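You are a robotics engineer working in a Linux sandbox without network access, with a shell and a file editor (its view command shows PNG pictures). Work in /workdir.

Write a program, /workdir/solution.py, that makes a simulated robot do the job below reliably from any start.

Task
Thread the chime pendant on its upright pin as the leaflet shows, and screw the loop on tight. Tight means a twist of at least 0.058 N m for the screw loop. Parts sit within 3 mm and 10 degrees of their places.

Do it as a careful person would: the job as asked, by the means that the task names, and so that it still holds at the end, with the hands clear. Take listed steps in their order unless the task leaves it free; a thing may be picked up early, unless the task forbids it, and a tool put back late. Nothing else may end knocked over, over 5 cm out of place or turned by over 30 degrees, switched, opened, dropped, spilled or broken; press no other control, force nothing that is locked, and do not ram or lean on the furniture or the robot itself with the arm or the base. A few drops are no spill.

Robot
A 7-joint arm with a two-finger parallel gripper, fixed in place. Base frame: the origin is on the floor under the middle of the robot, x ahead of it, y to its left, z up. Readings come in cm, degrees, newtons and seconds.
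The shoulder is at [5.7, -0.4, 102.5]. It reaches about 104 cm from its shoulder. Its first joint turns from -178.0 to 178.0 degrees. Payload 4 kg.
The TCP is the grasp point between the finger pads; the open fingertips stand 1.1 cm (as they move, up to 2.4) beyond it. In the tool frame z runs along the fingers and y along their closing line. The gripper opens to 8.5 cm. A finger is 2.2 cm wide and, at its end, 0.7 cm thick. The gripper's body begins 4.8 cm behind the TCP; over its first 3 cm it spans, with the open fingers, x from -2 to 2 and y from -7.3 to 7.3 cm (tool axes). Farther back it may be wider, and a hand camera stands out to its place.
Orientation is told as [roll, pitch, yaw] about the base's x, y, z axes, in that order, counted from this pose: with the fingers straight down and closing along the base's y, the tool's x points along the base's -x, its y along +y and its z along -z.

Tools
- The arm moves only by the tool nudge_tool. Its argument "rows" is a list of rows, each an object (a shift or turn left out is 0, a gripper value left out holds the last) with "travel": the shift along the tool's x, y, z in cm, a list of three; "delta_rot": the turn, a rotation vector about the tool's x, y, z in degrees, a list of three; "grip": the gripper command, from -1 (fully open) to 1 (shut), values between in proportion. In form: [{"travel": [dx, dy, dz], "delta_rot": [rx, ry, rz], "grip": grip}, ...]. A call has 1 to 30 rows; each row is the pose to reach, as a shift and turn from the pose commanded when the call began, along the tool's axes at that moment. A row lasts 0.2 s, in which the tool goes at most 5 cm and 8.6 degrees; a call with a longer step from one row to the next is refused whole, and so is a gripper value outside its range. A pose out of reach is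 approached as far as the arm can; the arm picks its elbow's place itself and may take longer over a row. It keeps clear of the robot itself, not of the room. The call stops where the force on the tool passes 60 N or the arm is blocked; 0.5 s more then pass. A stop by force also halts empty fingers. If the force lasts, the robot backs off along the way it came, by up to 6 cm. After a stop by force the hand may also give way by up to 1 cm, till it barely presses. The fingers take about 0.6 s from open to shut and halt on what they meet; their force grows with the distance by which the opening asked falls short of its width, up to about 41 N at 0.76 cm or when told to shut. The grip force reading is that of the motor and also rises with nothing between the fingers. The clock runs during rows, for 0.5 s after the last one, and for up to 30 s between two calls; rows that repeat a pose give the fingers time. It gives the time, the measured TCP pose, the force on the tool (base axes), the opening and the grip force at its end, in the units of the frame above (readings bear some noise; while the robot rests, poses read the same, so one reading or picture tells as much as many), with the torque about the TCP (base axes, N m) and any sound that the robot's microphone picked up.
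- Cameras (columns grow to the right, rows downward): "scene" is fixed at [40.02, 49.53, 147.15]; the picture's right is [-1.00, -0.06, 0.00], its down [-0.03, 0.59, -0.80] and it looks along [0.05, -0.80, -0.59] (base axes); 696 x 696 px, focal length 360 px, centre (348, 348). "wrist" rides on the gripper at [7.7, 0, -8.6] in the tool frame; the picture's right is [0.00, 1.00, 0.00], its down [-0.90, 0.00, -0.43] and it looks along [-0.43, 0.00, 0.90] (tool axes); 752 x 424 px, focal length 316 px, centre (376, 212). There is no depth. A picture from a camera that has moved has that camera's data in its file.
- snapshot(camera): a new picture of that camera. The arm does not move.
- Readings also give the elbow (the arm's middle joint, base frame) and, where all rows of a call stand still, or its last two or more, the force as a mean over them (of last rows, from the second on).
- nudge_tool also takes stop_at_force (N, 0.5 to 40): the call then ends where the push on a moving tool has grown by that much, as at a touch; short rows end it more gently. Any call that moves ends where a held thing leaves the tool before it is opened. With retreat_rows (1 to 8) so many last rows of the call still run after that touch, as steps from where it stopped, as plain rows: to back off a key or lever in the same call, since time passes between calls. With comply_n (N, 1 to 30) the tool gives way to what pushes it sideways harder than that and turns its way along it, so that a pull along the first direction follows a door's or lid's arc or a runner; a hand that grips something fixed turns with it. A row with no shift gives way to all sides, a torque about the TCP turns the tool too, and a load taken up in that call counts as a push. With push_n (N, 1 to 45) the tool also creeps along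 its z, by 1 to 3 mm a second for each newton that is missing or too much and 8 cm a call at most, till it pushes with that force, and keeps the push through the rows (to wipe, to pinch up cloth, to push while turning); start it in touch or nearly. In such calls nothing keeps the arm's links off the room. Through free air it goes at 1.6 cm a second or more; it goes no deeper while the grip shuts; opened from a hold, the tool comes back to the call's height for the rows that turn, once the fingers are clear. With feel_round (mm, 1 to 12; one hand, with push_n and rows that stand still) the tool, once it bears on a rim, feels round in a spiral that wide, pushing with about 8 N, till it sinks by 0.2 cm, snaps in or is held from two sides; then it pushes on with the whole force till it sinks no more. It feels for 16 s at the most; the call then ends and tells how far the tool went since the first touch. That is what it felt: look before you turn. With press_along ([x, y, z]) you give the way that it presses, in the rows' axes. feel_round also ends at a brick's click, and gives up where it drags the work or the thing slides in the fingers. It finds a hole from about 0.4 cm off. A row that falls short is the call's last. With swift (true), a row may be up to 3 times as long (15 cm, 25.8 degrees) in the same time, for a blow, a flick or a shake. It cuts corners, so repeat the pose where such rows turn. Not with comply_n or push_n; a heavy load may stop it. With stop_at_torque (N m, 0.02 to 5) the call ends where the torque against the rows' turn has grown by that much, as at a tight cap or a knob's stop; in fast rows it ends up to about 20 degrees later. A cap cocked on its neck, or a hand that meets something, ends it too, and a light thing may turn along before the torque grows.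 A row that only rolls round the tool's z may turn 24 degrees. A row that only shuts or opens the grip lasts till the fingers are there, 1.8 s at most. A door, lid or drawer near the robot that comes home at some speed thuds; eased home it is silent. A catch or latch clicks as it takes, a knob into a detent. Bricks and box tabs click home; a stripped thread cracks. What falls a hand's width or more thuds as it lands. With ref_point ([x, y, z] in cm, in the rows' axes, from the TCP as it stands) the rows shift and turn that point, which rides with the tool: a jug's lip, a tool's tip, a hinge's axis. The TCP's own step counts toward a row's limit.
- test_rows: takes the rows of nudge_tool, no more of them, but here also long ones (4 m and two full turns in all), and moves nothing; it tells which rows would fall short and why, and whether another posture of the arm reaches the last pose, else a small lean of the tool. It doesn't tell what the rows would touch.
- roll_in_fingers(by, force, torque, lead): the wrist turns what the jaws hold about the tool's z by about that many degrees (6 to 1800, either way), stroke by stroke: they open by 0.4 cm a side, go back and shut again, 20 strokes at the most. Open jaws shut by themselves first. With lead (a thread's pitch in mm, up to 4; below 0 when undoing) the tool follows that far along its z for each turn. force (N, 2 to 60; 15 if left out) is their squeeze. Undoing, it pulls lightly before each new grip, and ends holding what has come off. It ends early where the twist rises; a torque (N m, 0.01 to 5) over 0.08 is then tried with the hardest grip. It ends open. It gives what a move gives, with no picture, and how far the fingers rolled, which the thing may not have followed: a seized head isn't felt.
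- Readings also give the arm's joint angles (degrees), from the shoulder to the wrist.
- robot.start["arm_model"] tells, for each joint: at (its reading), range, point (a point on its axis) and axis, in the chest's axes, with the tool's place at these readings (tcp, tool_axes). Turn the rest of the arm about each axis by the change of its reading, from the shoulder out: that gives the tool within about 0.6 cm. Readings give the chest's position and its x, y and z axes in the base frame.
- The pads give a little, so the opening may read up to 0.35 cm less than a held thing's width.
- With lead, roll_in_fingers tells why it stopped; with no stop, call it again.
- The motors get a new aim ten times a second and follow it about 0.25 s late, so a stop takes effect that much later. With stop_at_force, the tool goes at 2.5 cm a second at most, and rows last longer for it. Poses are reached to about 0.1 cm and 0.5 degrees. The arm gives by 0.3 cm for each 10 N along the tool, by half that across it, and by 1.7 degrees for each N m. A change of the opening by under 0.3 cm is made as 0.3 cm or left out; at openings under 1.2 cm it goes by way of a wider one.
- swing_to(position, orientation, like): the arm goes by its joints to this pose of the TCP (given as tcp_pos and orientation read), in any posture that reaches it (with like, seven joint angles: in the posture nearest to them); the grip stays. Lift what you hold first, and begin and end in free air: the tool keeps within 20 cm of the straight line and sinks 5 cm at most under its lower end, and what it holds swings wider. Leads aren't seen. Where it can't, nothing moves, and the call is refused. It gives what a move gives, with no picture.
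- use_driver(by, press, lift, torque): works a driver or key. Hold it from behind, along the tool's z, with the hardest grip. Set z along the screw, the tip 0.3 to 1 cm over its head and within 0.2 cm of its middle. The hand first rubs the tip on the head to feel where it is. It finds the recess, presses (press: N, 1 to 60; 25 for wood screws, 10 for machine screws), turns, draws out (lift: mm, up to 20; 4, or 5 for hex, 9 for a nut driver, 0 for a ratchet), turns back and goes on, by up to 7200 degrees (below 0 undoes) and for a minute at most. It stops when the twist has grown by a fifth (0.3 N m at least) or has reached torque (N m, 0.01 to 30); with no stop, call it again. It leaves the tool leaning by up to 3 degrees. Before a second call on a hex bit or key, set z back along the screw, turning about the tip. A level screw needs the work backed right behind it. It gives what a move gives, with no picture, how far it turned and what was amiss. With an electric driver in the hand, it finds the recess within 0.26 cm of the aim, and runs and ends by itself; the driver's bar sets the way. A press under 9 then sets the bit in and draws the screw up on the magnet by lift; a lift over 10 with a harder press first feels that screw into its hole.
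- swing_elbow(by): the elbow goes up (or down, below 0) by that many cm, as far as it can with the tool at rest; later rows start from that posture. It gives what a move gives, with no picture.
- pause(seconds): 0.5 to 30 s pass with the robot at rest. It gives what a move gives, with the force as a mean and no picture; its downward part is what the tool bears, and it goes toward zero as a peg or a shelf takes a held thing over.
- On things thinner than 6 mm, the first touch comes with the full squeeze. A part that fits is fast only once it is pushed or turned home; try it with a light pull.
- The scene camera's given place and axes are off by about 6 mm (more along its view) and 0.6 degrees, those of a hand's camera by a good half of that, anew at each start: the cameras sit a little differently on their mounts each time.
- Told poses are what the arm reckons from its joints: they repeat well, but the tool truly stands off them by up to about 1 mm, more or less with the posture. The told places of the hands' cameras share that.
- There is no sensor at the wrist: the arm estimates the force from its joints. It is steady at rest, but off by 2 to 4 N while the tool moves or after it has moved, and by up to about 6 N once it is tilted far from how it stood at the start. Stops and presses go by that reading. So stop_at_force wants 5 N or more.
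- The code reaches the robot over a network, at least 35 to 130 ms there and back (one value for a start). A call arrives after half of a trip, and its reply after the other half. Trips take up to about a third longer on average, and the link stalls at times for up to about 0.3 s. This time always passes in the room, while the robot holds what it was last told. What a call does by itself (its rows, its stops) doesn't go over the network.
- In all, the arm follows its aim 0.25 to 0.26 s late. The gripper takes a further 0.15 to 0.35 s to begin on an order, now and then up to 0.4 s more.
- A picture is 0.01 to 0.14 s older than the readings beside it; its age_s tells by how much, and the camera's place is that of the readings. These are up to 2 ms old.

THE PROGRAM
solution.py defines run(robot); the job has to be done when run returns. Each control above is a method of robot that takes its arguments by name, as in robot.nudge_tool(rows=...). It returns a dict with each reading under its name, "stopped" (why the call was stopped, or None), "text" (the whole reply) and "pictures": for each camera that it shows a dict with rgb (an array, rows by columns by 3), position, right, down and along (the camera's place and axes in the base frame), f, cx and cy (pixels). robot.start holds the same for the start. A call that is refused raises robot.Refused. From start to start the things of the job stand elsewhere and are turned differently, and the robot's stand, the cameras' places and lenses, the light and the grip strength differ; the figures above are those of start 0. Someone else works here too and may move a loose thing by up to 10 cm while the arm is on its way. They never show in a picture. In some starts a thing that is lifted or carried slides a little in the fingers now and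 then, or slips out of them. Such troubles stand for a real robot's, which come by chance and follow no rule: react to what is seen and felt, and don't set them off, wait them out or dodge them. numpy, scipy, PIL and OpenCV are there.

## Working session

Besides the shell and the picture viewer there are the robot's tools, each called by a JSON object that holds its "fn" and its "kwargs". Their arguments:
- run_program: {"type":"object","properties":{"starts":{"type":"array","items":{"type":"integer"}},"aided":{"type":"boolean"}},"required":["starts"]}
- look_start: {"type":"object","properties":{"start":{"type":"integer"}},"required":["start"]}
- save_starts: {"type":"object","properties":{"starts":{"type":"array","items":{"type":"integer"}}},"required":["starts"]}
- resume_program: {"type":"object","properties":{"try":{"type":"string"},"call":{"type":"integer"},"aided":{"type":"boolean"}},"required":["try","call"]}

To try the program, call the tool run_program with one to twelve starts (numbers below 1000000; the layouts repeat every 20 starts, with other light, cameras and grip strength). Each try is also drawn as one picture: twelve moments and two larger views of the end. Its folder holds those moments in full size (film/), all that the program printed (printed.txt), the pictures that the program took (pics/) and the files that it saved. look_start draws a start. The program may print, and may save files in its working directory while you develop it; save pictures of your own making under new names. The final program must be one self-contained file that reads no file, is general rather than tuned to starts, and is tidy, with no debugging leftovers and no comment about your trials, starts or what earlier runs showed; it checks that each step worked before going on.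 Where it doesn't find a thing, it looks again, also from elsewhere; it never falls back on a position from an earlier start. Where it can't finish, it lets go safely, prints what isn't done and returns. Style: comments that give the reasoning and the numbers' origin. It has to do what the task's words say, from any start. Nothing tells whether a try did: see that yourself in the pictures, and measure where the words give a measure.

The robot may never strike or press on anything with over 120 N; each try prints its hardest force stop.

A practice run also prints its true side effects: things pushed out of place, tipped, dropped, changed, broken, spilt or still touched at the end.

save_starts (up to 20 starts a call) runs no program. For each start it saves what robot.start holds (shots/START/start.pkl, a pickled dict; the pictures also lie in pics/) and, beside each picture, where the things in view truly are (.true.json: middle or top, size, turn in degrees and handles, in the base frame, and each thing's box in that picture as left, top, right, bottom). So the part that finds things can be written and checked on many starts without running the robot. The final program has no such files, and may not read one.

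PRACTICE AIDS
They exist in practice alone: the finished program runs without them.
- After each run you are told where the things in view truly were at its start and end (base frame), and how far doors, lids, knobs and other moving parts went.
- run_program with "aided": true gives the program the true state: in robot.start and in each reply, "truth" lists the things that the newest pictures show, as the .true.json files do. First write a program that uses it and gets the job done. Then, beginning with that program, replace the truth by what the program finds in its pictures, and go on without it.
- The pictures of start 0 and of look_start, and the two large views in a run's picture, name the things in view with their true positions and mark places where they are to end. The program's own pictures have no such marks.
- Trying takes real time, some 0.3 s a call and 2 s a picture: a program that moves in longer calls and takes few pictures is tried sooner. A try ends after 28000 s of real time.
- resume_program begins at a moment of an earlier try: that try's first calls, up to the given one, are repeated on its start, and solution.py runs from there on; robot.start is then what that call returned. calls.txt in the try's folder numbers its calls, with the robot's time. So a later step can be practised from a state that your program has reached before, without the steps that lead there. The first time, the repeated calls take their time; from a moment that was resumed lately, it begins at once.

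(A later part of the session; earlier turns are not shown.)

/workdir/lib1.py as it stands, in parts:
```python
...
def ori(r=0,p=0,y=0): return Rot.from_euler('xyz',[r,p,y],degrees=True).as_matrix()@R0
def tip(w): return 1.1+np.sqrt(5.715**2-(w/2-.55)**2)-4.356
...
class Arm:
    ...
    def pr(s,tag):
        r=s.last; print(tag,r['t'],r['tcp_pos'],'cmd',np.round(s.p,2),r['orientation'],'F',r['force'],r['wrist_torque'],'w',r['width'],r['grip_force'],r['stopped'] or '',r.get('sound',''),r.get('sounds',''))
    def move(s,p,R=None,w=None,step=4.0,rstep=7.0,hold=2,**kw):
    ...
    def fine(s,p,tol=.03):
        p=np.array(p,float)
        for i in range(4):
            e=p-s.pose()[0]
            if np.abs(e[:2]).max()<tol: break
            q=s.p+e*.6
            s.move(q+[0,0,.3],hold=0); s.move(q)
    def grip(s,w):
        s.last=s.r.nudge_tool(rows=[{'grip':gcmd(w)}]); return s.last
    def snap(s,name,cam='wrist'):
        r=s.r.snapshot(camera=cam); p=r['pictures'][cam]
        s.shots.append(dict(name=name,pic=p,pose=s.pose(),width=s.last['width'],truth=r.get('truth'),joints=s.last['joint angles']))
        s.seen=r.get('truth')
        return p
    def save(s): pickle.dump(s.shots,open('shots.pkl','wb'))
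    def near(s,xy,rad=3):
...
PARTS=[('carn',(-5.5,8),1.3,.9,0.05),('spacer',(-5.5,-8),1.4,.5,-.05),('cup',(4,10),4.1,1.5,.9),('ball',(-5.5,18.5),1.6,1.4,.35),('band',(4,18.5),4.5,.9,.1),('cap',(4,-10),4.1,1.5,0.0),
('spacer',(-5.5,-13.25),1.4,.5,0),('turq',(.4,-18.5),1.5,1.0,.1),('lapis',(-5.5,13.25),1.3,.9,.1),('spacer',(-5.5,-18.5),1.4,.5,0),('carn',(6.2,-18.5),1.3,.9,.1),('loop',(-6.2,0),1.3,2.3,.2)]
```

```bash
cd /workdir && head -22 runs/007_start0/printed.txt | cut -c1-260; tail -2 runs/007_start0/calls.txt; cat > vw.py <<'EOF'
import pickle,cv2,numpy as np
def load(*runs):
    S=[]
    for r in runs: S+=pickle.load(open(f'runs/{r}/shots.pkl','rb'))
    return S
def sheet(ims,cols,out='view/z.png'):
    while len(ims)%cols: ims.append(ims[0]*0)
    cv2.imwrite(out,np.vstack([np.hstack(ims[i:i+cols]) for i in range(0,len(ims),cols)])[...,::-1])
def crop(rgb,cx,cy,rx,ry,z,name='',gamma=.75):
    im=cv2.copyMakeBorder(rgb,200,200,200,200,cv2.BORDER_CONSTANT); cx=int(cx)+200; cy=int(cy)+200
    c=cv2.resize(im[cy-ry:cy+ry,cx-rx:cx+rx],None,fx=z,fy=z,interpolation=cv2.INTER_CUBIC)
    c=np.ascontiguousarray((255*(c/255.)**gamma).astype(np.uint8)[::-1,::-1])
    cv2.putText(c,name,(3,14),0,.5,(255,255,0),1); return c
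EOF
python3 -c "
from vw import *
S={s['name']:s for s in load('006_start0','007_start0')}
ims=[]
for k in (0,1,2,3,4,5,7,10):
    for st in ('above','close','in'):
        s=S[f'{k}{st}']; ims.append(crop(s['pic']['rgb'],385,245,65,75,2.4,s['name']))
sheet(ims,6)
"
```

```text
band
    T carnelian [55.5, -5.1] y-91.0 t0 [93.2, 94.1] | chime bal [55.6, -5.0] y-90.0 t0 [95.0, 96.4] | fluted sp [55.5, -5.0] y-92.0 t0 [94.1, 94.6] | gilt band [55.5, -5.0] y-90.0 t0 [103.7, 104.6] | pendant p [55.5, -5.0] y-90.0 t0 [91.2, 102.3] | pierced d [
    T gilt band [55.5, -5.0] y-90.0 t0 [101.0, 102.0]
low 142.8 [55.54, -4.97, 98.3] cmd [55.5 -5.  98.3] [0.0, 0.1, 0.1] F [1.3, -0.6, 0.9] [0.06, 0.26, -0.02] w 4.52 18.3   
    T chime bal [55.5, -5.0] y-90.0 t0 [95.0, 96.4] | gilt band [55.6, -5.0] y-90.0 t0 [95.9, 96.9] | pierced d [55.5, -5.0] y-90.0 t180 [94.6, 96.1]
    T chime bal [55.6, -5.0] y-90.0 t0 [95.0, 96.4] | gilt band [55.6, -5.0] y-90.0 t0 [95.7, 96.6] | pierced d [55.6, -5.0] y-90.0 t180 [94.6, 96.1]
cap
    T pierced d [55.5, -5.0] y-90.0 t1 [103.8, 105.3]
    T pierced d [55.6, -5.0] y-90.0 t1 [101.1, 102.7]
low 166.2 [55.53, -4.97, 98.97] cmd [55.5  -5.   98.96] [0.0, 0.1, 0.1] F [-0.7, 0.6, 1.6] [-0.08, 0.19, 0.1] w 4.08 18.0   
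    T pierced d [55.5, -5.0] y-90.0 t1 [96.7, 98.3]
    T pierced d [55.6, -5.0] y-90.0 t0 [96.3, 97.8]
spacer
    T fluted sp [55.4, -5.0] y-90.0 t1 [103.8, 104.3]
    T chime bal [55.5, -5.0] y-90.0 t0 [95.0, 96.4] | fluted sp [55.4, -5.0] y-90.0 t1 [101.2, 101.7] | fluted sp [55.4, -5.0] y-92.0 t0 [94.1, 94.6] | gilt band [55.5, -5.0] y-90.0 t0 [95.7, 96.6] | pierced d [55.5, -5.0] y-90.0 t0 [96.3, 97.8] | pierced d [5
low 193.8 [55.53, -5.04, 100.39] cmd [ 55.45  -5.07 100.36] [0.0, 0.0, 0.1] F [0.9, 0.7, 2.0] [-0.17, 0.2, 0.0] w 1.4 17.9   
    T fluted sp [55.4, -5.1] y-90.0 t1 [97.9, 98.5]
    T chime bal [55.6, -5.0] y-90.0 t0 [95.0, 96.4] | fluted sp [55.5, -5.0] y-92.0 t0 [94.1, 94.6] | fluted sp [55.5, -5.1] y-90.0 t0 [97.8, 98.3] | gilt band [55.6, -5.0] y-90.0 t0 [95.7, 96.6] | pierced d [55.6, -5.0] y-90.0 t0 [96.3, 97.8] | pierced d [55.
turq
    T turquoise [55.5, -5.0] y-90.0 t1 [103.8, 104.8]
    T fluted sp [55.5, -5.0] y-90.0 t0 [97.8, 98.3] | turquoise [55.5, -5.0] y-90.0 t1 [101.2, 102.2]
low 226.2 [55.54, -5.0, 100.99] cmd [ 55.47  -5.05 100.96] [0.0, 0.0, 0.1] F [2.2, -1.8, 0.6] [0.18, 0.37, 0.13] w 1.48 19.8   
278 301.8 s nudge_tool
279 301.9 s snapshot
```

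View /workdir/view/z.png

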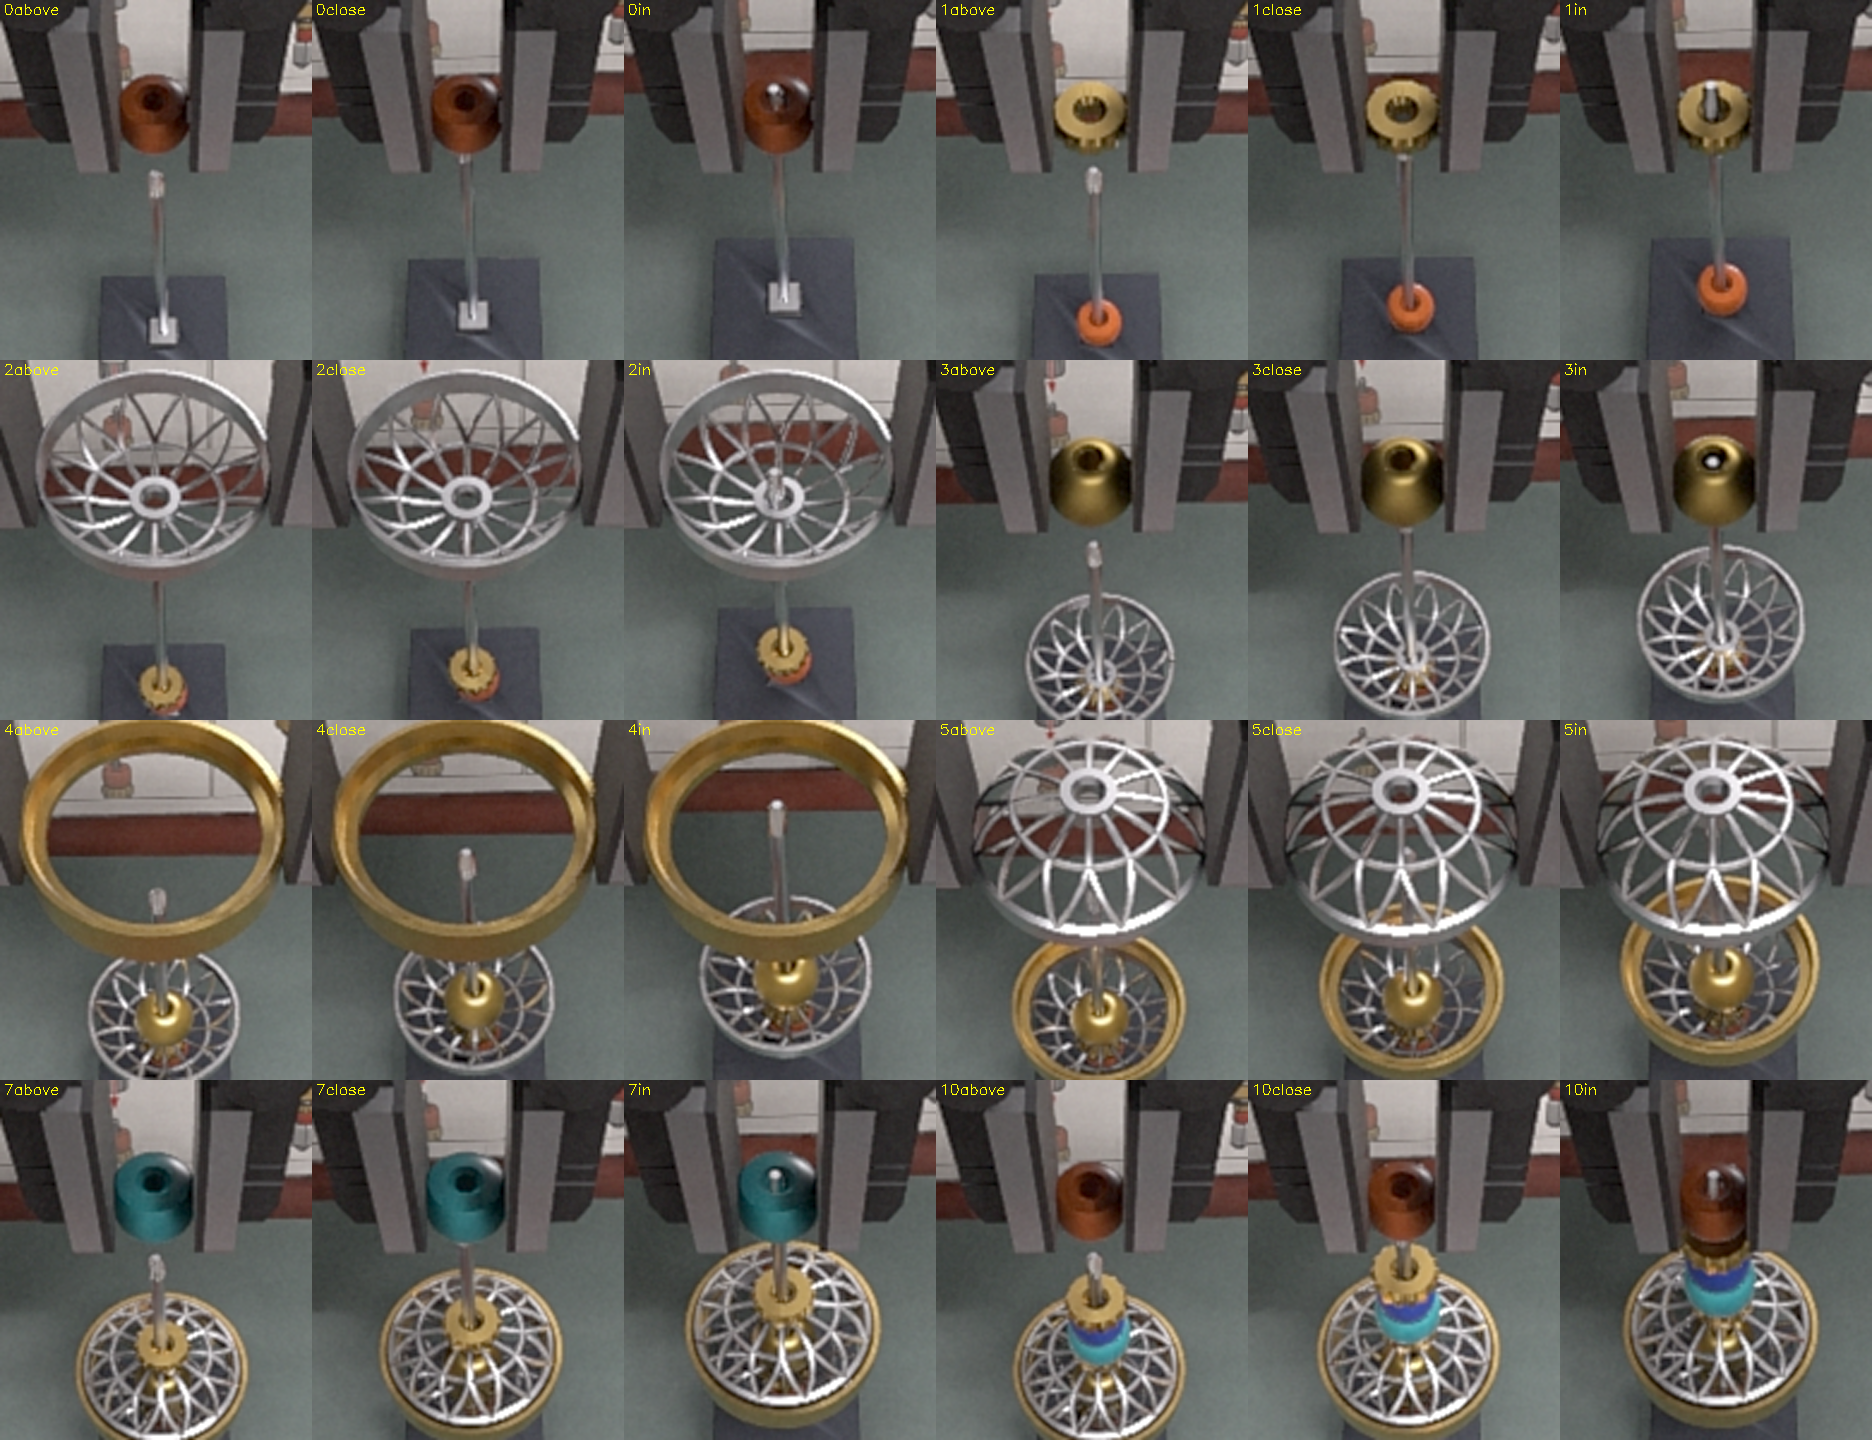

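```bash
cd /workdir && cat lib1.py > solution.py; cat >> solution.py <<'EOF'
def run(robot):
    a=Arm(robot); pin=np.array([55.5,-5]); TOP=102.3
    a.R=ori()
    try:
        k=11; name,off,D,H,low=PARTS[k]
        xy=pin+off; zt=91.9+low+tip(D); hang=zt-91.9
        a.move([*xy,108],w=D+1.2); a.move([*xy,zt+3.5]); a.snap(f'{k}hover')
        a.move([*xy,zt],step=1.5); a.snap(f'{k}down')
        a.grip(D-.3); a.snap(f'{k}grip'); a.pr('grip')
        a.move([*xy,zt+1.2],step=.5); a.snap(f'{k}lift')
        a.move([*xy,TOP+hang+1.5]); a.move([*pin,TOP+hang+1.5]); a.fine([*pin,a.p[2]]); a.snap(f'{k}above'); a.near(pin)
        a.move([*a.p[:2],TOP+hang+.2],step=.5); a.snap(f'{k}close'); a.pr('close')
        for i in range(8):
            a.move(a.p-[0,0,.1],hold=3); a.pr('step'); a.snap(f'{k}s{i}'); a.near(pin)
            if a.last['force'][2]>5: break
        for i in range(3):
            r=a.last=robot.roll_in_fingers(by=360,force=15,torque=.07,lead=.5); print([l for l in r['text'].split('\n') if not l.startswith(('chest','elbow'))]); a.snap(f'{k}r{i}'); a.near(pin)
    finally: a.save()
EOF
```

```text
(no output)
```

{"fn": "resume_program", "kwargs": {"try": "007_start0", "call": 279, "aided": true}}

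```text
start 0: the program ran to its end; ended at 428 s after 44 calls; force stops 0; side effects: none; picture: runs/008_start0/film.png
truly, at the start (base frame, cm): carnelian bead middle [50.0, 3.0, 92.3], turned -90.0 degrees; fluted spacer middle [50.0, -13.0, 92.1], turned -90.0 degrees; pierced dome middle [59.5, 5.0, 92.6], turned -90.0 degrees; chime ball middle [50.0, 13.5, 92.6], turned -90.0 degrees; gilt band middle [59.5, 13.5, 92.3], turned -90.0 degrees; pierced dome middle [59.5, -15.0, 92.6], turned -90.0 degrees; fluted spacer middle [50.0, -18.2, 92.1], turned -90.0 degrees; turquoise bead middle [55.9, -23.5, 92.4], turned -90.0 degrees; lapis bead middle [50.0, 8.2, 92.3], turned -90.0 degrees; fluted spacer middle [50.0, -23.5, 92.1], turned -90.0 degrees; carnelian bead middle [61.7, -23.5, 92.3], turned -90.0 degrees; screw loop middle [49.3, -5.0, 93.0], turned -90.0 degrees
truly, at the end (base frame, cm): fluted spacer middle [55.5, -5.0, 94.3], turned -92.0 degrees; pierced dome middle [55.5, -5.0, 95.3], turned -89.0 degrees; chime ball middle [55.5, -5.0, 95.7], turned -89.0 degrees; gilt band middle [59.5, 13.5, 92.3], turned -89.0 degrees; pierced dome middle [55.5, -5.0, 96.8], turned -90.0 degrees; fluted spacer middle [55.5, -5.1, 97.8], turned -90.0 degrees; turquoise bead middle [55.4, -5.0, 98.6], turned -90.0 degrees; lapis bead middle [55.4, -5.0, 99.5], turned -90.0 degrees; fluted spacer middle [55.5, -5.0, 100.2], turned -91.0 degrees; carnelian bead middle [55.4, -5.0, 100.9], turned -92.0 degrees; screw loop middle [55.5, -5.0, 102.9], turned -85.0 degrees; bead board middle [55.5, -5.0, 91.4], turned -90.0 degrees; pendant leaflet middle [75.3, -3.1, 102.0], turned -89.0 degrees; binding wire spool middle [76.0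, -27.5, 92.5], turned -90.0 degrees; medium doming die middle [76.0, 22.0, 92.6], turned -90.0 degrees; silver ring middle [74.3, -36.3, 90.6], turned -90.0 degrees
truly, parts that move: chain-nose pliers handle turns from 0 (shut) to 28 (open) degrees: 0 at the start, 0 to 0 on the way, 0 at the end
, -5.05, 104.63] cmd [ 55.43  -5.05 104.36] [0.2, -0.2, 0.0] F [0.2, -0.1, 6.7] [-0.15, 0.09, -0.01] w 1.28 20.5   
    T screw loo [55.5, -5.1] y-90.0 t0 [102.0, 104.3]
['t: 364.2', 'tcp_pos: [55.51, -5.02, 104.58]', 'orientation: [0.7, -0.3, 0.5]', 'force: [-0.4, 0.7, 0.9]', 'mean force: [-0.02, 0.51, 0.49]', 'wrist_torque: [-0.18, 0.0, 0.1]', 'width: 1.96', 'grip_force: 0.1', 'joint angles: [21.8, 31.0, 49.7, 73.7, -23.9, 85.4, -154.0]', 'fingers rolled: 360.0', 'strokes: 3']
    T carnelian [55.5, -5.0] y-92.0 t0 [100.5, 101.4] | chime bal [55.5, -5.0] y-90.0 t0 [95.0, 96.4] | fluted sp [55.5, -5.0] y-91.0 t0 [100.0, 100.5] | fluted sp [55.5, -5.0] y-91.0 t0 [97.6, 98.1] | fluted sp [55.5, -5.0] y-93.0 t0 [94.1, 94.6] | lapis bea [55.5, -5.0] y-91.0 t0 [99.1, 100.0] | pendant p [55.5, -5.0] y-91.0 t0 [91.2, 102.3] | pierced d [55.5, -5.0] y-89.0 t180 [94.6, 96.1] | pierced d [55.5, -5.0] y-91.0 t0 [96.1, 97.6] | screw loo [55.5, -5.0] y-88.0 t0 [101.9, 104.2] | turquoise [55.5, -5.0] y-91.0 t0 [98.1, 99.1]
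['t: 395.8', 'tcp_pos: [55.54, -5.02, 104.4]', 'orientation: [0.5, -0.6, 0.6]', 'force: [-0.8, -1.2, 0.2]', 'mean force: [-0.81, -1.21, 0.01]', 'wrist_torque: [0.22, 0.04, -0.02]', 'width: 1.96', 'grip_force: 0.0', 'joint angles: [22.1, 30.9, 49.7, 74.4, -23.9, 84.6, -153.9]', 'fingers rolled: 360.0', 'strokes: 3']
    T fluted sp [55.4, -5.0] y-93.0 t0 [94.1, 94.6] | fluted sp [55.5, -5.0] y-92.0 t0 [100.0, 100.5] | fluted sp [55.5, -5.1] y-91.0 t0 [97.6, 98.1] | lapis bea [55.4, -5.0] y-91.0 t0 [99.1, 100.0] | pierced d [55.5, -5.0] y-90.0 t180 [94.6, 96.1] | screw loo [55.5, -5.0] y-85.0 t0 [101.8, 104.1]
['t: 427.5', 'tcp_pos: [55.41, -4.98, 104.28]', 'orientation: [0.2, -0.9, 0.1]', 'force: [-0.1, 0.0, 0.1]', 'mean force: [0.28, -0.24, 0.23]', 'wrist_torque: [0.03, 0.07, -0.02]', 'width: 1.96', 'grip_force: 0.0', 'joint angles: [22.9, 30.6, 50.3, 75.2, -23.7, 83.8, -154.4]', 'fingers rolled: 360.0', 'strokes: 3']
    T carnelian [55.4, -5.0] y-92.0 t0 [100.5, 101.4] | chime bal [55.5, -5.0] y-89.0 t0 [95.0, 96.4] | fluted sp [55.5, -5.0] y-91.0 t0 [100.0, 100.5] | fluted sp [55.5, -5.0] y-92.0 t0 [94.1, 94.6] | fluted sp [55.5, -5.1] y-90.0 t0 [97.6, 98.1] | lapis bea [55.4, -5.0] y-90.0 t0 [99.1, 100.0] | pendant p [55.5, -5.0] y-90.0 t0 [91.2, 102.3] | pierced d [55.5, -5.0] y-89.0 t180 [94.6, 96.1] | pierced d [55.5, -5.0] y-90.0 t0 [96.1, 97.6] | screw loo [55.5, -5.0] y-85.0 t0 [101.8, 104.0] | turquoise [55.4, -5.0] y-90.0 t0 [98.1, 99.1]
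```

```bash
cd /workdir && cut -c1-700 runs/008_start0/printed.txt | head -22; tail -12 runs/008_start0/calls.txt
```

```text
grip 306.0 [49.33, -4.94, 94.56] cmd [49.3  -5.   94.56] [0.2, 0.0, 0.1] F [0.7, -0.8, 2.2] [0.09, 0.09, 0.0] w 1.28 15.4   
    T carnelian [55.5, -5.0] y-90.0 t0 [100.5, 101.4] | chime bal [55.5, -5.0] y-87.0 t0 [95.0, 96.4] | fluted sp [55.5, -5.0] y-90.0 t0 [100.0, 100.5] | fluted sp [55.5, -5.0] y-92.0 t0 [94.1, 94.6] | fluted sp [55.5, -5.1] y-90.0 t0 [97.6, 98.1] | lapis bea [55.5, -5.0] y-90.0 t0 [99.1, 100.0] | pendant p [55.5, -5.0] y-90.0 t0 [91.2, 102.3] | pierced d [55.5, -5.0] y-89.0 t180 [94.6, 96.1] | pierced d [55.5, -5.0] y-90.0 t0 [96.1, 97.6] | screw loo [55.4, -5.0] y-90.0 t0 [103.8, 106.0] | turquoise [55.5, -5.0] y-90.0 t0 [98.1, 99.1]
close 320.7 [55.5, -5.02, 105.15] cmd [ 55.43  -5.05 105.16] [0.2, -0.1, 0.0] F [0.7, -0.1, 1.9] [-0.12, 0.21, 0.02] w 1.28 19.6   
step 322.2 [55.5, -5.01, 105.03] cmd [ 55.43  -5.05 105.06] [0.2, -0.1, 0.0] F [0.5, -0.3, 1.5] [-0.09, 0.2, -0.05] w 1.28 19.9   
    T screw loo [55.4, -5.0] y-90.0 t0 [102.4, 104.7]
step 323.8 [55.48, -5.03, 104.95] cmd [ 55.43  -5.05 104.96] [0.2, -0.1, 0.0] F [-0.3, 0.2, 1.5] [-0.17, 0.05, -0.08] w 1.28 19.8   
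    T screw loo [55.4, -5.0] y-90.0 t0 [102.3, 104.6]
step 325.3 [55.5, -5.01, 104.83] cmd [ 55.43  -5.05 104.86] [0.2, -0.1, 0.0] F [-0.7, 0.9, 0.9] [-0.25, -0.02, -0.06] w 1.28 20.2   
    T carnelian [55.4, -5.0] y-90.0 t0 [100.5, 101.4] | fluted sp [55.4, -5.0] y-92.0 t0 [94.1, 94.6] | lapis bea [55.4, -5.0] y-90.0 t0 [99.1, 100.0] | screw loo [55.4, -5.0] y-90.0 t0 [102.2, 104.4] | turquoise [55.4, -5.0] y-90.0 t0 [98.1, 99.1]
step 326.9 [55.48, -4.99, 104.72] cmd [ 55.43  -5.05 104.76] [0.2, -0.1, 0.0] F [-0.3, 0.4, 1.3] [-0.21, -0.01, -0.02] w 1.28 20.3   
    T screw loo [55.4, -5.0] y-90.0 t0 [102.1, 104.3]
step 328.4 [55.48, -5.02, 104.64] cmd [ 55.43  -5.05 104.66] [0.1, -0.1, 0.0] F [0.7, -0.3, 0.7] [-0.18, 0.05, -0.01] w 1.28 20.0   
    T fluted sp [55.4, -5.0] y-90.0 t0 [100.0, 100.5] | pierced d [55.4, -5.0] y-90.0 t0 [96.1, 97.6] | screw loo [55.4, -5.0] y-90.0 t0 [102.0, 104.3]
step 329.9 [55.49, -5.02, 104.64] cmd [ 55.43  -5.05 104.56] [0.2, -0.1, 0.0] F [0.5, -0.1, 3.1] [-0.19, 0.04, 0.01] w 1.28 20.3   
    T pierced d [55.4, -5.0] y-90.0 t0 [96.0, 97.6] | pierced d [55.5, -5.0] y-89.0 t180 [94.5, 96.1]
step 331.4 [55.49, -5.03, 104.63] cmd [ 55.43  -5.05 104.46] [0.2, -0.1, 0.0] F [0.3, -0.1, 4.8] [-0.17, 0.05, 0.0] w 1.28 19.9   
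step 332.9 [55.5, -5.05, 104.63] cmd [ 55.43  -5.05 104.36] [0.2, -0.2, 0.0] F [0.2, -0.1, 6.7] [-0.15, 0.09, -0.01] w 1.28 20.5   
    T screw loo [55.5, -5.1] y-90.0 t0 [102.0, 104.3]
['t: 364.2', 'tcp_pos: [55.51, -5.02, 104.58]', 'orientation: [0.7, -0.3, 0.5]', 'force: [-0.4, 0.7, 0.9]', 'mean force: [-0.02, 0.51, 0.49]', 'wrist_torque: [-0.18, 0.0, 0.1]', 'width: 1.96', 'grip_force: 0.1', 'joint angles: [21.8, 31.0, 49.7, 73.7, -23.9, 85.4, -154.0]', 'fingers rolled: 360.0', 'strokes: 3']
    T carnelian [55.5, -5.0] y-92.0 t0 [100.5, 101.4] | chime bal [55.5, -5.0] y-90.0 t0 [95.0, 96.4] | fluted sp [55.5, -5.0] y-91.0 t0 [100.0, 100.5] | fluted sp [55.5, -5.0] y-91.0 t0 [97.6, 98.1] | fluted sp [55.5, -5.0] y-93.0 t0 [94.1, 94.6] | lapis bea [55.5, -5.0] y-91.0 t0 [99.1, 100.0] | pendant p [55.5, -5.0] y-91.0 t0 [91.2, 102.3] | pierced d [55.5, -5.0] y-89.0 t180 [94.6, 96.1] | pierced d [55.5, -5.0] y-91.0 t0 [96.1, 97.6] | screw loo [55.5, -5.0] y-88.0 t0 [101.9, 104.2] | turquoise [55.5, -5.0] y-91.0 t0 [98.1, 99.1]
['t: 395.8', 'tcp_pos: [55.54, -5.02, 104.4]', 'orientation: [0.5, -0.6, 0.6]', 'force: [-0.8, -1.2, 0.2]', 'mean force: [-0.81, -1.21, 0.01]', 'wrist_torque: [0.22, 0.04, -0.02]', 'width: 1.96', 'grip_force: 0.0', 'joint angles: [22.1, 30.9, 49.7, 74.4, -23.9, 84.6, -153.9]', 'fingers rolled: 360.0', 'strokes: 3']
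    T fluted sp [55.4, -5.0] y-93.0 t0 [94.1, 94.6] | fluted sp [55.5, -5.0] y-92.0 t0 [100.0, 100.5] | fluted sp [55.5, -5.1] y-91.0 t0 [97.6, 98.1] | lapis bea [55.4, -5.0] y-91.0 t0 [99.1, 100.0] | pierced d [55.5, -5.0] y-90.0 t180 [94.6, 96.1] | screw loo [55.5, -5.0] y-85.0 t0 [101.8, 104.1]
312 329.9 s nudge_tool
313 330.0 s snapshot
314 331.4 s nudge_tool
315 331.5 s snapshot
316 332.9 s nudge_tool
317 333.1 s snapshot
318 364.2 s roll_in_fingers
319 364.4 s snapshot
320 395.8 s roll_in_fingers
321 395.9 s snapshot
322 427.5 s roll_in_fingers
323 427.6 s snapshot
```

```bash
cd /workdir && ls runs/008_start0/film runs/008_start0/pics | head -30; sed -n '108,135p' runs/008_start0/calls.txt | tr '\n' ';'; echo; sed -n '108,135p' runs/007_start0/calls.txt | tr '\n' ';'
```

```text
runs/008_start0/film:
00_121s.png
01_135s.png
02_151s.png
03_172s.png
04_193s.png
05_215s.png
06_240s.png
07_267s.png
08_296s.png
09_328s.png
10_396s.png
11_428s.png

runs/008_start0/pics:
318_wrist.json
318_wrist.png
321_wrist.json
321_wrist.png
323_wrist.json
323_wrist.png
325_wrist.json
325_wrist.png
327_wrist.json
327_wrist.png
339_wrist.json
339_wrist.png
341_wrist.json
341_wrist.png
343_wrist.json
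108 121.0 s nudge_tool;109 121.1 s snapshot;110 123.2 s nudge_tool;111 124.8 s nudge_tool;112 124.9 s snapshot;113 126.5 s nudge_tool;114 126.6 s snapshot;115 128.1 s nudge_tool;116 128.2 s snapshot;117 129.8 s nudge_tool;118 129.9 s snapshot;119 131.1 s nudge_tool;120 133.1 s nudge_tool;121 133.2 s snapshot;122 134.8 s nudge_tool;123 134.9 s snapshot;124 139.0 s nudge_tool;125 139.1 s snapshot;126 141.8 s nudge_tool;127 141.9 s snapshot;128 143.0 s nudge_tool;129 143.1 s snapshot;130 144.7 s nudge_tool;131 144.8 s snapshot;132 146.4 s nudge_tool;133 148.1 s nudge_tool;134 148.2 s snapshot;135 149.8 s nudge_tool;
108 121.0 s nudge_tool;109 121.1 s snapshot;110 123.2 s nudge_tool;111 124.8 s nudge_tool;112 124.9 s snapshot;113 126.5 s nudge_tool;114 126.6 s snapshot;115 128.1 s nudge_tool;116 128.2 s snapshot;117 129.8 s nudge_tool;118 129.9 s snapshot;119 131.5 s nudge_tool;120 133.5 s nudge_tool;121 133.7 s snapshot;122 135.3 s nudge_tool;123 135.4 s snapshot;124 139.4 s nudge_tool;125 139.5 s snapshot;126 142.8 s nudge_tool;127 142.9 s snapshot;128 143.9 s nudge_tool;129 144.0 s snapshot;130 145.6 s nudge_tool;131 145.7 s snapshot;132 147.4 s nudge_tool;133 149.0 s nudge_tool;134 149.1 s snapshot;135 150.7 s nudge_tool;
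```

View /workdir/runs/008_start0/film.png

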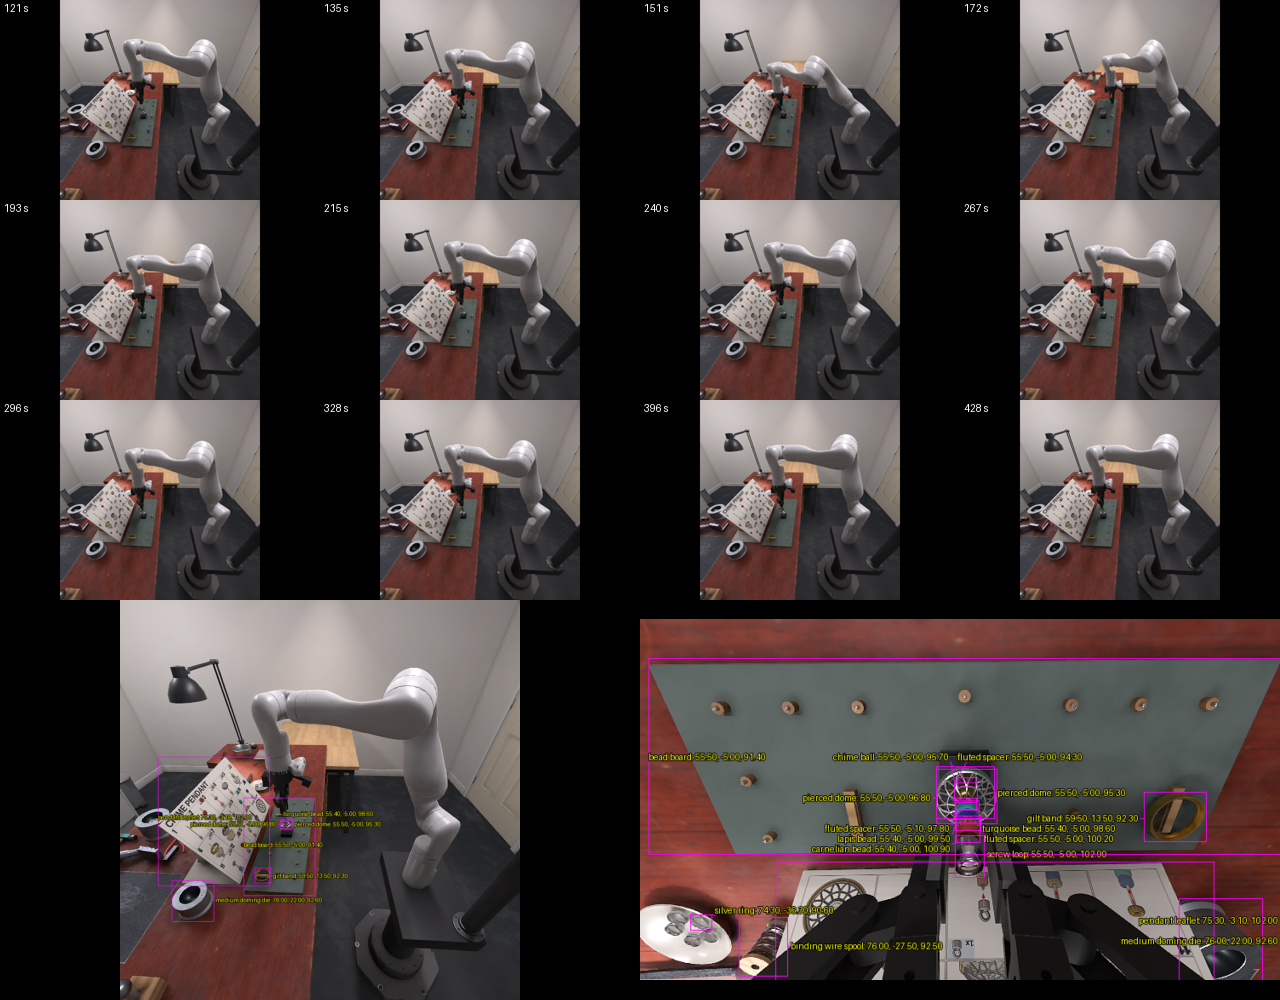

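```bash
cd /workdir && cat lib1.py > solution.py; cat >> solution.py <<'EOF'
def run(robot):
    a=Arm(robot); pin=np.array([55.5,-5]); TOP=102.3
    def show(r): print([l for l in r['text'].split('\n') if not l.startswith(('chest','elbow','joint','mean','grip_f'))])
    def loop():
        a.snap('r')
        for t in a.seen:
            if t['name'] in ('screw loop','pendant pin','turquoise bead'): print('   ',t['name'],t['centre'],t['yaw'],t['tilt'],t['foot_top_z'],end='')
        print()
    try:
        for i in range(4):
            r=a.last=robot.roll_in_fingers(by=720,force=15,torque=.07,lead=.8); show(r); loop()
    finally: a.save()
EOF
```

```text
(no output)
```

{"fn": "resume_program", "kwargs": {"try": "008_start0", "call": 323, "aided": true}}

```text
start 0: the program ran to its end; ended at 637 s after 8 calls; force stops 0; side effects: none; picture: runs/009_start0/film.png
truly, at the start (base frame, cm): carnelian bead middle [50.0, 3.0, 92.3], turned -90.0 degrees; fluted spacer middle [50.0, -13.0, 92.1], turned -90.0 degrees; pierced dome middle [59.5, 5.0, 92.6], turned -90.0 degrees; chime ball middle [50.0, 13.5, 92.6], turned -90.0 degrees; gilt band middle [59.5, 13.5, 92.3], turned -90.0 degrees; pierced dome middle [59.5, -15.0, 92.6], turned -90.0 degrees; fluted spacer middle [50.0, -18.2, 92.1], turned -90.0 degrees; turquoise bead middle [55.9, -23.5, 92.4], turned -90.0 degrees; lapis bead middle [50.0, 8.2, 92.3], turned -90.0 degrees; fluted spacer middle [50.0, -23.5, 92.1], turned -90.0 degrees; carnelian bead middle [61.7, -23.5, 92.3], turned -90.0 degrees; screw loop middle [49.3, -5.0, 93.0], turned -90.0 degrees
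truly, at the end (base frame, cm): carnelian bead middle [55.5, -5.1, 93.6], turned -91.0 degrees; fluted spacer middle [55.4, -5.0, 94.3], turned -92.0 degrees; pierced dome middle [55.5, -5.0, 95.3], turned -88.0 degrees; chime ball middle [55.5, -5.0, 95.7], turned -88.0 degrees; gilt band middle [59.5, 13.5, 92.3], turned -89.0 degrees; pierced dome middle [55.5, -5.0, 96.8], turned -90.0 degrees; fluted spacer middle [55.5, -5.0, 97.8], turned -90.0 degrees; turquoise bead middle [55.5, -5.0, 98.6], turned -93.0 degrees; lapis bead middle [55.5, -5.0, 99.5], turned -93.0 degrees; fluted spacer middle [55.5, -5.0, 100.2], turned -97.0 degrees; carnelian bead middle [55.5, -5.0, 100.9], turned -98.0 degrees; screw loop middle [55.5, -5.0, 102.5], turned 156.0 degrees; bead board middle [55.5, -5.0, 91.4], turned -90.0 degrees; pendant leaflet middle [75.3, -3.1, 102.0], turned -89.0 degrees; medium doming die middle [76.0, 22.0, 92.6], turned -90.0 degrees; hand file middle [83.0, -37.5, 91.1], turned -86.0 degrees
['t: 486.9', 'tcp_pos: [55.41, -4.93, 104.14]', 'orientation: [0.1, -1.1, 0.7]', 'force: [-0.1, -1.6, 0.6]', 'wrist_torque: [0.24, 0.03, -0.03]', 'width: 1.96', 'fingers rolled: 720.0', 'strokes: 5']
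    turquoise bead [55.5, -5.0, 98.6] -90.0 0 [98.1, 99.1]    screw loop [55.5, -5.0, 102.8] -83.0 0 [101.6, 103.9]
['t: 545.0', 'tcp_pos: [55.3, -4.95, 103.86]', 'orientation: [-0.5, -1.9, 0.9]', 'force: [1.5, -2.1, 1.0]', 'wrist_torque: [0.36, 0.32, -0.01]', 'width: 1.96', 'fingers rolled: 720.0', 'strokes: 5']
    turquoise bead [55.4, -5.0, 98.6] -90.0 0 [98.1, 99.1]    screw loop [55.5, -5.0, 102.6] -83.0 0 [101.5, 103.8]
['t: 612.6', 'tcp_pos: [55.32, -4.81, 103.56]', 'orientation: [-1.9, -0.3, 54.0]', 'force: [0.3, -1.0, 0.1]', 'wrist_torque: [0.19, 0.25, 0.03]', 'width: 1.96', 'fingers rolled: 720.0', 'strokes: 6']
    turquoise bead [55.4, -5.0, 98.6] -91.0 1 [98.1, 99.1]    screw loop [55.4, -5.0, 102.5] -91.0 1 [101.4, 103.6]
['t: 637.1', 'tcp_pos: [55.36, -4.83, 103.48]', 'orientation: [-1.6, -1.1, 51.5]', 'force: [0.8, -0.8, 0.6]', 'wrist_torque: [0.09, 0.15, 0.08]', 'width: 1.96', 'fingers rolled: 104.0', 'strokes: 4', 'stopped: the twist at the wrist rose to the torque asked for']
    turquoise bead [55.5, -5.0, 98.6] -93.0 0 [98.1, 99.1]    screw loop [55.5, -5.0, 102.5] 156.0 0 [101.4, 103.6]
```

```bash
cd /workdir && cat lib1.py > solution.py; cat >> solution.py <<'EOF'
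def run(robot):
    a=Arm(robot); pin=np.array([55.5,-5]); TOP=102.3
    def loop():
        a.snap('r')
        return ' '.join(f"{t['name'][:5]} {t['yaw']} {t['foot_top_z'][0]}" for t in a.seen if t['name'] in ('screw loop','pendant pin','turquoise bead'))
    try:
        a.move([55.48,-5,103.9],ori(0,0,150)); a.pr('start')
        a.grip(1.0); a.pr('grip')
        for i in range(1,45):
            r=a.move(a.p,ori(0,0,150-4*i),hold=3)
            extra=[l for l in r['text'].split('\n') if not l.startswith(('chest','elbow','joint','mean f','grip_f','t:','tcp','orien','force','wrist','width'))]
            print(4*i,r['orientation'][2],r['wrist_torque'][2],r['width'],r['grip_force'],r['force'],extra or '',loop() if i%2==0 else '')
    finally: a.save()
EOF
```

```text
(no output)
```

{"fn": "resume_program", "kwargs": {"try": "009_start0", "call": 329, "aided": true}}

```text
start 0: the program ran to its end; ended at 683 s after 68 calls; force stops 0; side effects: chime bail is still touched; picture: runs/010_start0/film.png
truly, at the start (base frame, cm): carnelian bead middle [50.0, 3.0, 92.3], turned -90.0 degrees; fluted spacer middle [50.0, -13.0, 92.1], turned -90.0 degrees; pierced dome middle [59.5, 5.0, 92.6], turned -90.0 degrees; chime ball middle [50.0, 13.5, 92.6], turned -90.0 degrees; gilt band middle [59.5, 13.5, 92.3], turned -90.0 degrees; pierced dome middle [59.5, -15.0, 92.6], turned -90.0 degrees; fluted spacer middle [50.0, -18.2, 92.1], turned -90.0 degrees; turquoise bead middle [55.9, -23.5, 92.4], turned -90.0 degrees; lapis bead middle [50.0, 8.2, 92.3], turned -90.0 degrees; fluted spacer middle [50.0, -23.5, 92.1], turned -90.0 degrees; carnelian bead middle [61.7, -23.5, 92.3], turned -90.0 degrees; screw loop middle [49.3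, -5.0, 93.0], turned -90.0 degrees
truly, at the end (base frame, cm): fluted spacer middle [55.4, -5.0, 94.3], turned -94.0 degrees; pierced dome middle [55.5, -5.0, 95.3], turned -91.0 degrees; chime ball middle [55.5, -5.0, 95.7], turned -91.0 degrees; gilt band middle [59.5, 13.5, 92.3], turned -89.0 degrees; pierced dome middle [55.5, -5.0, 96.8], turned -92.0 degrees; fluted spacer middle [55.5, -5.1, 97.8], turned -92.0 degrees; turquoise bead middle [55.5, -5.0, 98.6], turned -94.0 degrees; lapis bead middle [55.5, -5.0, 99.5], turned -96.0 degrees; fluted spacer middle [55.5, -5.0, 100.2], turned -98.0 degrees; carnelian bead middle [55.5, -5.0, 100.9], turned -101.0 degrees; screw loop middle [55.5, -5.0, 102.5], turned -103.0 degrees; bead board middle [55.5, -5.0, 91.4], turned -90.0 degrees; pendant leaflet middle [75.3, -3.1, 102.0], turned -89.0 degrees; medium doming die middle [76.0, 22.0, 92.6], turned -90.0 degrees; hand file middle [83.0, -37.5, 91.1], turned -86.0 degrees; chain-nose pliers handle middle [93.6, 0.5, 90.4], turned to 0.0 degrees (shut 0.0, open 28.0)
truly, parts that move: chain-nose pliers handle turns from 0 (shut) to 28 (open) degrees: 0 at the start, 0 to 0 on the way, 0 at the end
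8.6 [-0.1, 0.4, 1.1]  
16 134.2 -0.03 1.28 17.9 [0.7, -0.9, 2.4]  turqu -93.0 98.1 screw -94.0 101.4
20 130.3 0.08 1.28 18.4 [0.8, -0.3, 2.3]  
24 126.3 0.09 1.28 18.0 [0.5, 0.3, 0.5]  turqu -93.0 98.1 screw -94.0 101.4
28 122.4 0.04 1.28 19.3 [0.4, -0.5, 2.2]  
32 118.1 0.1 1.28 19.2 [0.1, -0.2, 1.9]  turqu -93.0 98.1 screw -95.0 101.4
36 114.3 0.08 1.28 19.4 [1.5, -1.6, -0.2]  
40 110.3 0.08 1.28 19.3 [1.5, 0.6, 1.8]  turqu -93.0 98.1 screw -96.0 101.4
44 106.3 0.13 1.28 19.7 [1.0, -0.9, 1.1]  
48 102.4 0.17 1.28 19.1 [-0.2, -1.0, 1.1]  turqu -93.0 98.1 screw -96.0 101.4
52 98.2 0.05 1.28 19.8 [0.8, -0.6, 2.9]  
56 94.4 0.01 1.28 19.2 [1.9, 0.3, 1.4]  turqu -93.0 98.1 screw -96.0 101.4
60 90.1 0.08 1.28 18.2 [-1.1, -1.1, 1.3]  
64 86.2 0.04 1.28 17.4 [0.9, 0.1, 0.6]  turqu -93.0 98.1 screw -96.0 101.4
68 82.4 0.11 1.28 17.9 [0.6, -1.2, 1.8]  
72 78.2 0.11 1.28 18.1 [-1.0, -1.6, 0.4]  turqu -93.0 98.1 screw -97.0 101.4
76 74.3 0.08 1.28 19.2 [0.8, 0.2, 1.1]  
80 70.1 0.02 1.28 19.3 [0.6, -0.8, 1.3]  turqu -93.0 98.1 screw -98.0 101.4
84 66.4 0.0 1.28 19.5 [1.1, 0.7, 1.6]  
88 62.4 0.02 1.28 19.3 [0.9, -0.1, 1.5]  turqu -93.0 98.1 screw -98.0 101.4
92 58.1 0.01 1.28 19.2 [-0.5, -0.5, -0.2]  
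96 54.2 -0.03 1.28 18.8 [0.8, -0.7, 0.6]  turqu -93.0 98.1 screw -98.0 101.4
100 50.3 -0.08 1.28 19.6 [-1.0, 0.5, 1.9]  
104 46.5 0.01 1.28 19.4 [-0.6, 0.3, 1.3]  turqu -93.0 98.1 screw -98.0 101.4
108 42.4 -0.02 1.28 18.3 [1.9, -0.1, 0.6]  
112 38.5 0.04 1.28 18.2 [0.4, 0.3, 1.9]  turqu -93.0 98.1 screw -98.0 101.4
116 34.2 -0.05 1.28 18.3 [0.5, -0.6, 2.0]  
120 30.2 0.08 1.28 18.2 [1.0, 0.7, 1.3]  turqu -93.0 98.1 screw -99.0 101.4
124 26.4 0.09 1.28 18.7 [-0.1, -0.3, 1.8]  
128 22.2 0.1 1.28 19.6 [0.3, 0.0, 1.8]  turqu -94.0 98.1 screw -100.0 101.4
132 18.4 0.14 1.28 19.1 [0.2, 0.5, 0.7]  
136 14.2 0.14 1.28 19.8 [0.6, -0.5, 0.4]  turqu -94.0 98.1 screw -101.0 101.4
140 10.1 0.07 1.28 20.1 [0.5, 0.0, 0.7]  
144 6.5 0.03 1.32 19.4 [0.3, -0.3, 1.1]  turqu -94.0 98.1 screw -101.0 101.4
148 2.2 -0.08 1.32 19.8 [-0.2, -2.0, 1.4]  
152 -1.7 -0.01 1.28 19.8 [0.4, -1.2, 0.6]  turqu -94.0 98.1 screw -101.0 101.4
156 -5.6 0.04 1.28 18.6 [-0.2, -0.1, 0.7]  
160 -9.8 -0.07 1.28 19.1 [0.9, -0.7, 0.5]  turqu -94.0 98.1 screw -101.0 101.4
164 -13.9 -0.09 1.28 19.1 [0.5, 0.1, 2.1]  
168 -17.5 0.0 1.28 18.1 [1.4, -1.2, 1.1]  turqu -94.0 98.1 screw -102.0 101.4
172 -21.8 0.02 1.32 20.0 [-0.5, -2.1, 2.9]  
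176 -25.5 0.14 1.32 20.0 [0.0, -0.3, 2.8]  turqu -94.0 98.1 screw -103.0 101.4
```

```bash
cd /workdir; head -8 runs/010_start0/printed.txt
```

```text
start 616.6 [55.49, -5.02, 103.93] cmd [ 55.48  -5.   103.9 ] [-0.2, -0.1, 149.9] F [0.3, -1.7, 1.9] [0.18, 0.15, -0.05] w 1.96 0.1   
grip 617.8 [55.48, -5.03, 103.95] cmd [ 55.48  -5.   103.9 ] [-0.2, -0.1, 149.9] F [0.4, -1.7, 2.3] [0.14, 0.15, -0.06] w 1.28 19.4   
4 146.1 0.04 1.28 19.7 [1.7, -0.7, 0.5]  
8 142.4 -0.05 1.28 19.2 [-0.4, -0.4, 1.4]  turqu -93.0 98.1 screw -94.0 101.4
12 138.4 -0.05 1.28 18.6 [-0.1, 0.4, 1.1]  
16 134.2 -0.03 1.28 17.9 [0.7, -0.9, 2.4]  turqu -93.0 98.1 screw -94.0 101.4
20 130.3 0.08 1.28 18.4 [0.8, -0.3, 2.3]  
24 126.3 0.09 1.28 18.0 [0.5, 0.3, 0.5]  turqu -93.0 98.1 screw -94.0 101.4
```

```bash
cd /workdir && tail -1 runs/010_start0/calls.txt; cat lib1.py > solution.py; cat >> solution.py <<'EOF'
def run(robot):
    a=Arm(robot); pin=np.array([55.5,-5]); TOP=102.3
    def loop():
        p=a.snap('r')
        return ' '.join(f"{t['name'][:5]} {t['yaw']} {t['foot_top_z'][0]}" for t in a.seen if t['name'] in ('screw loop','pendant pin','turquoise bead'))+' camyaw %.3f'%np.degrees(np.arctan2(-p['right'][0],p['right'][1]))
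    def tq(n=6):
        v=[robot.pause(seconds=.5)['wrist_torque'][2] for i in range(n)]; return v
    def extra(r): return [l for l in r['text'].split('\n') if not l.startswith(('chest','elbow','joint','mean f','grip_f','t:','tcp','orien','force','wrist','width'))] or ''
    try:
        print(tq(),loop()); a.grip(2.0); print(tq(),loop())
        for w in (1.0,.8,.6,0,0,0):
            a.move([55.48,-5,103.9],ori(0,0,100)); a.grip(w); print('w',w,a.last['width'],a.last['grip_force'],loop())
            for i in range(1,4):
                r=a.move(a.p,ori(0,0,100-15*i),rstep=3,hold=1); print('  ',r['wrist_torque'][2],r['grip_force'],extra(r),end='')
            print(); print('   held',tq(),loop()); a.grip(2.0); print('   free',tq(),loop())
    finally: a.save()
EOF
```

```text
397 682.5 s snapshot
```

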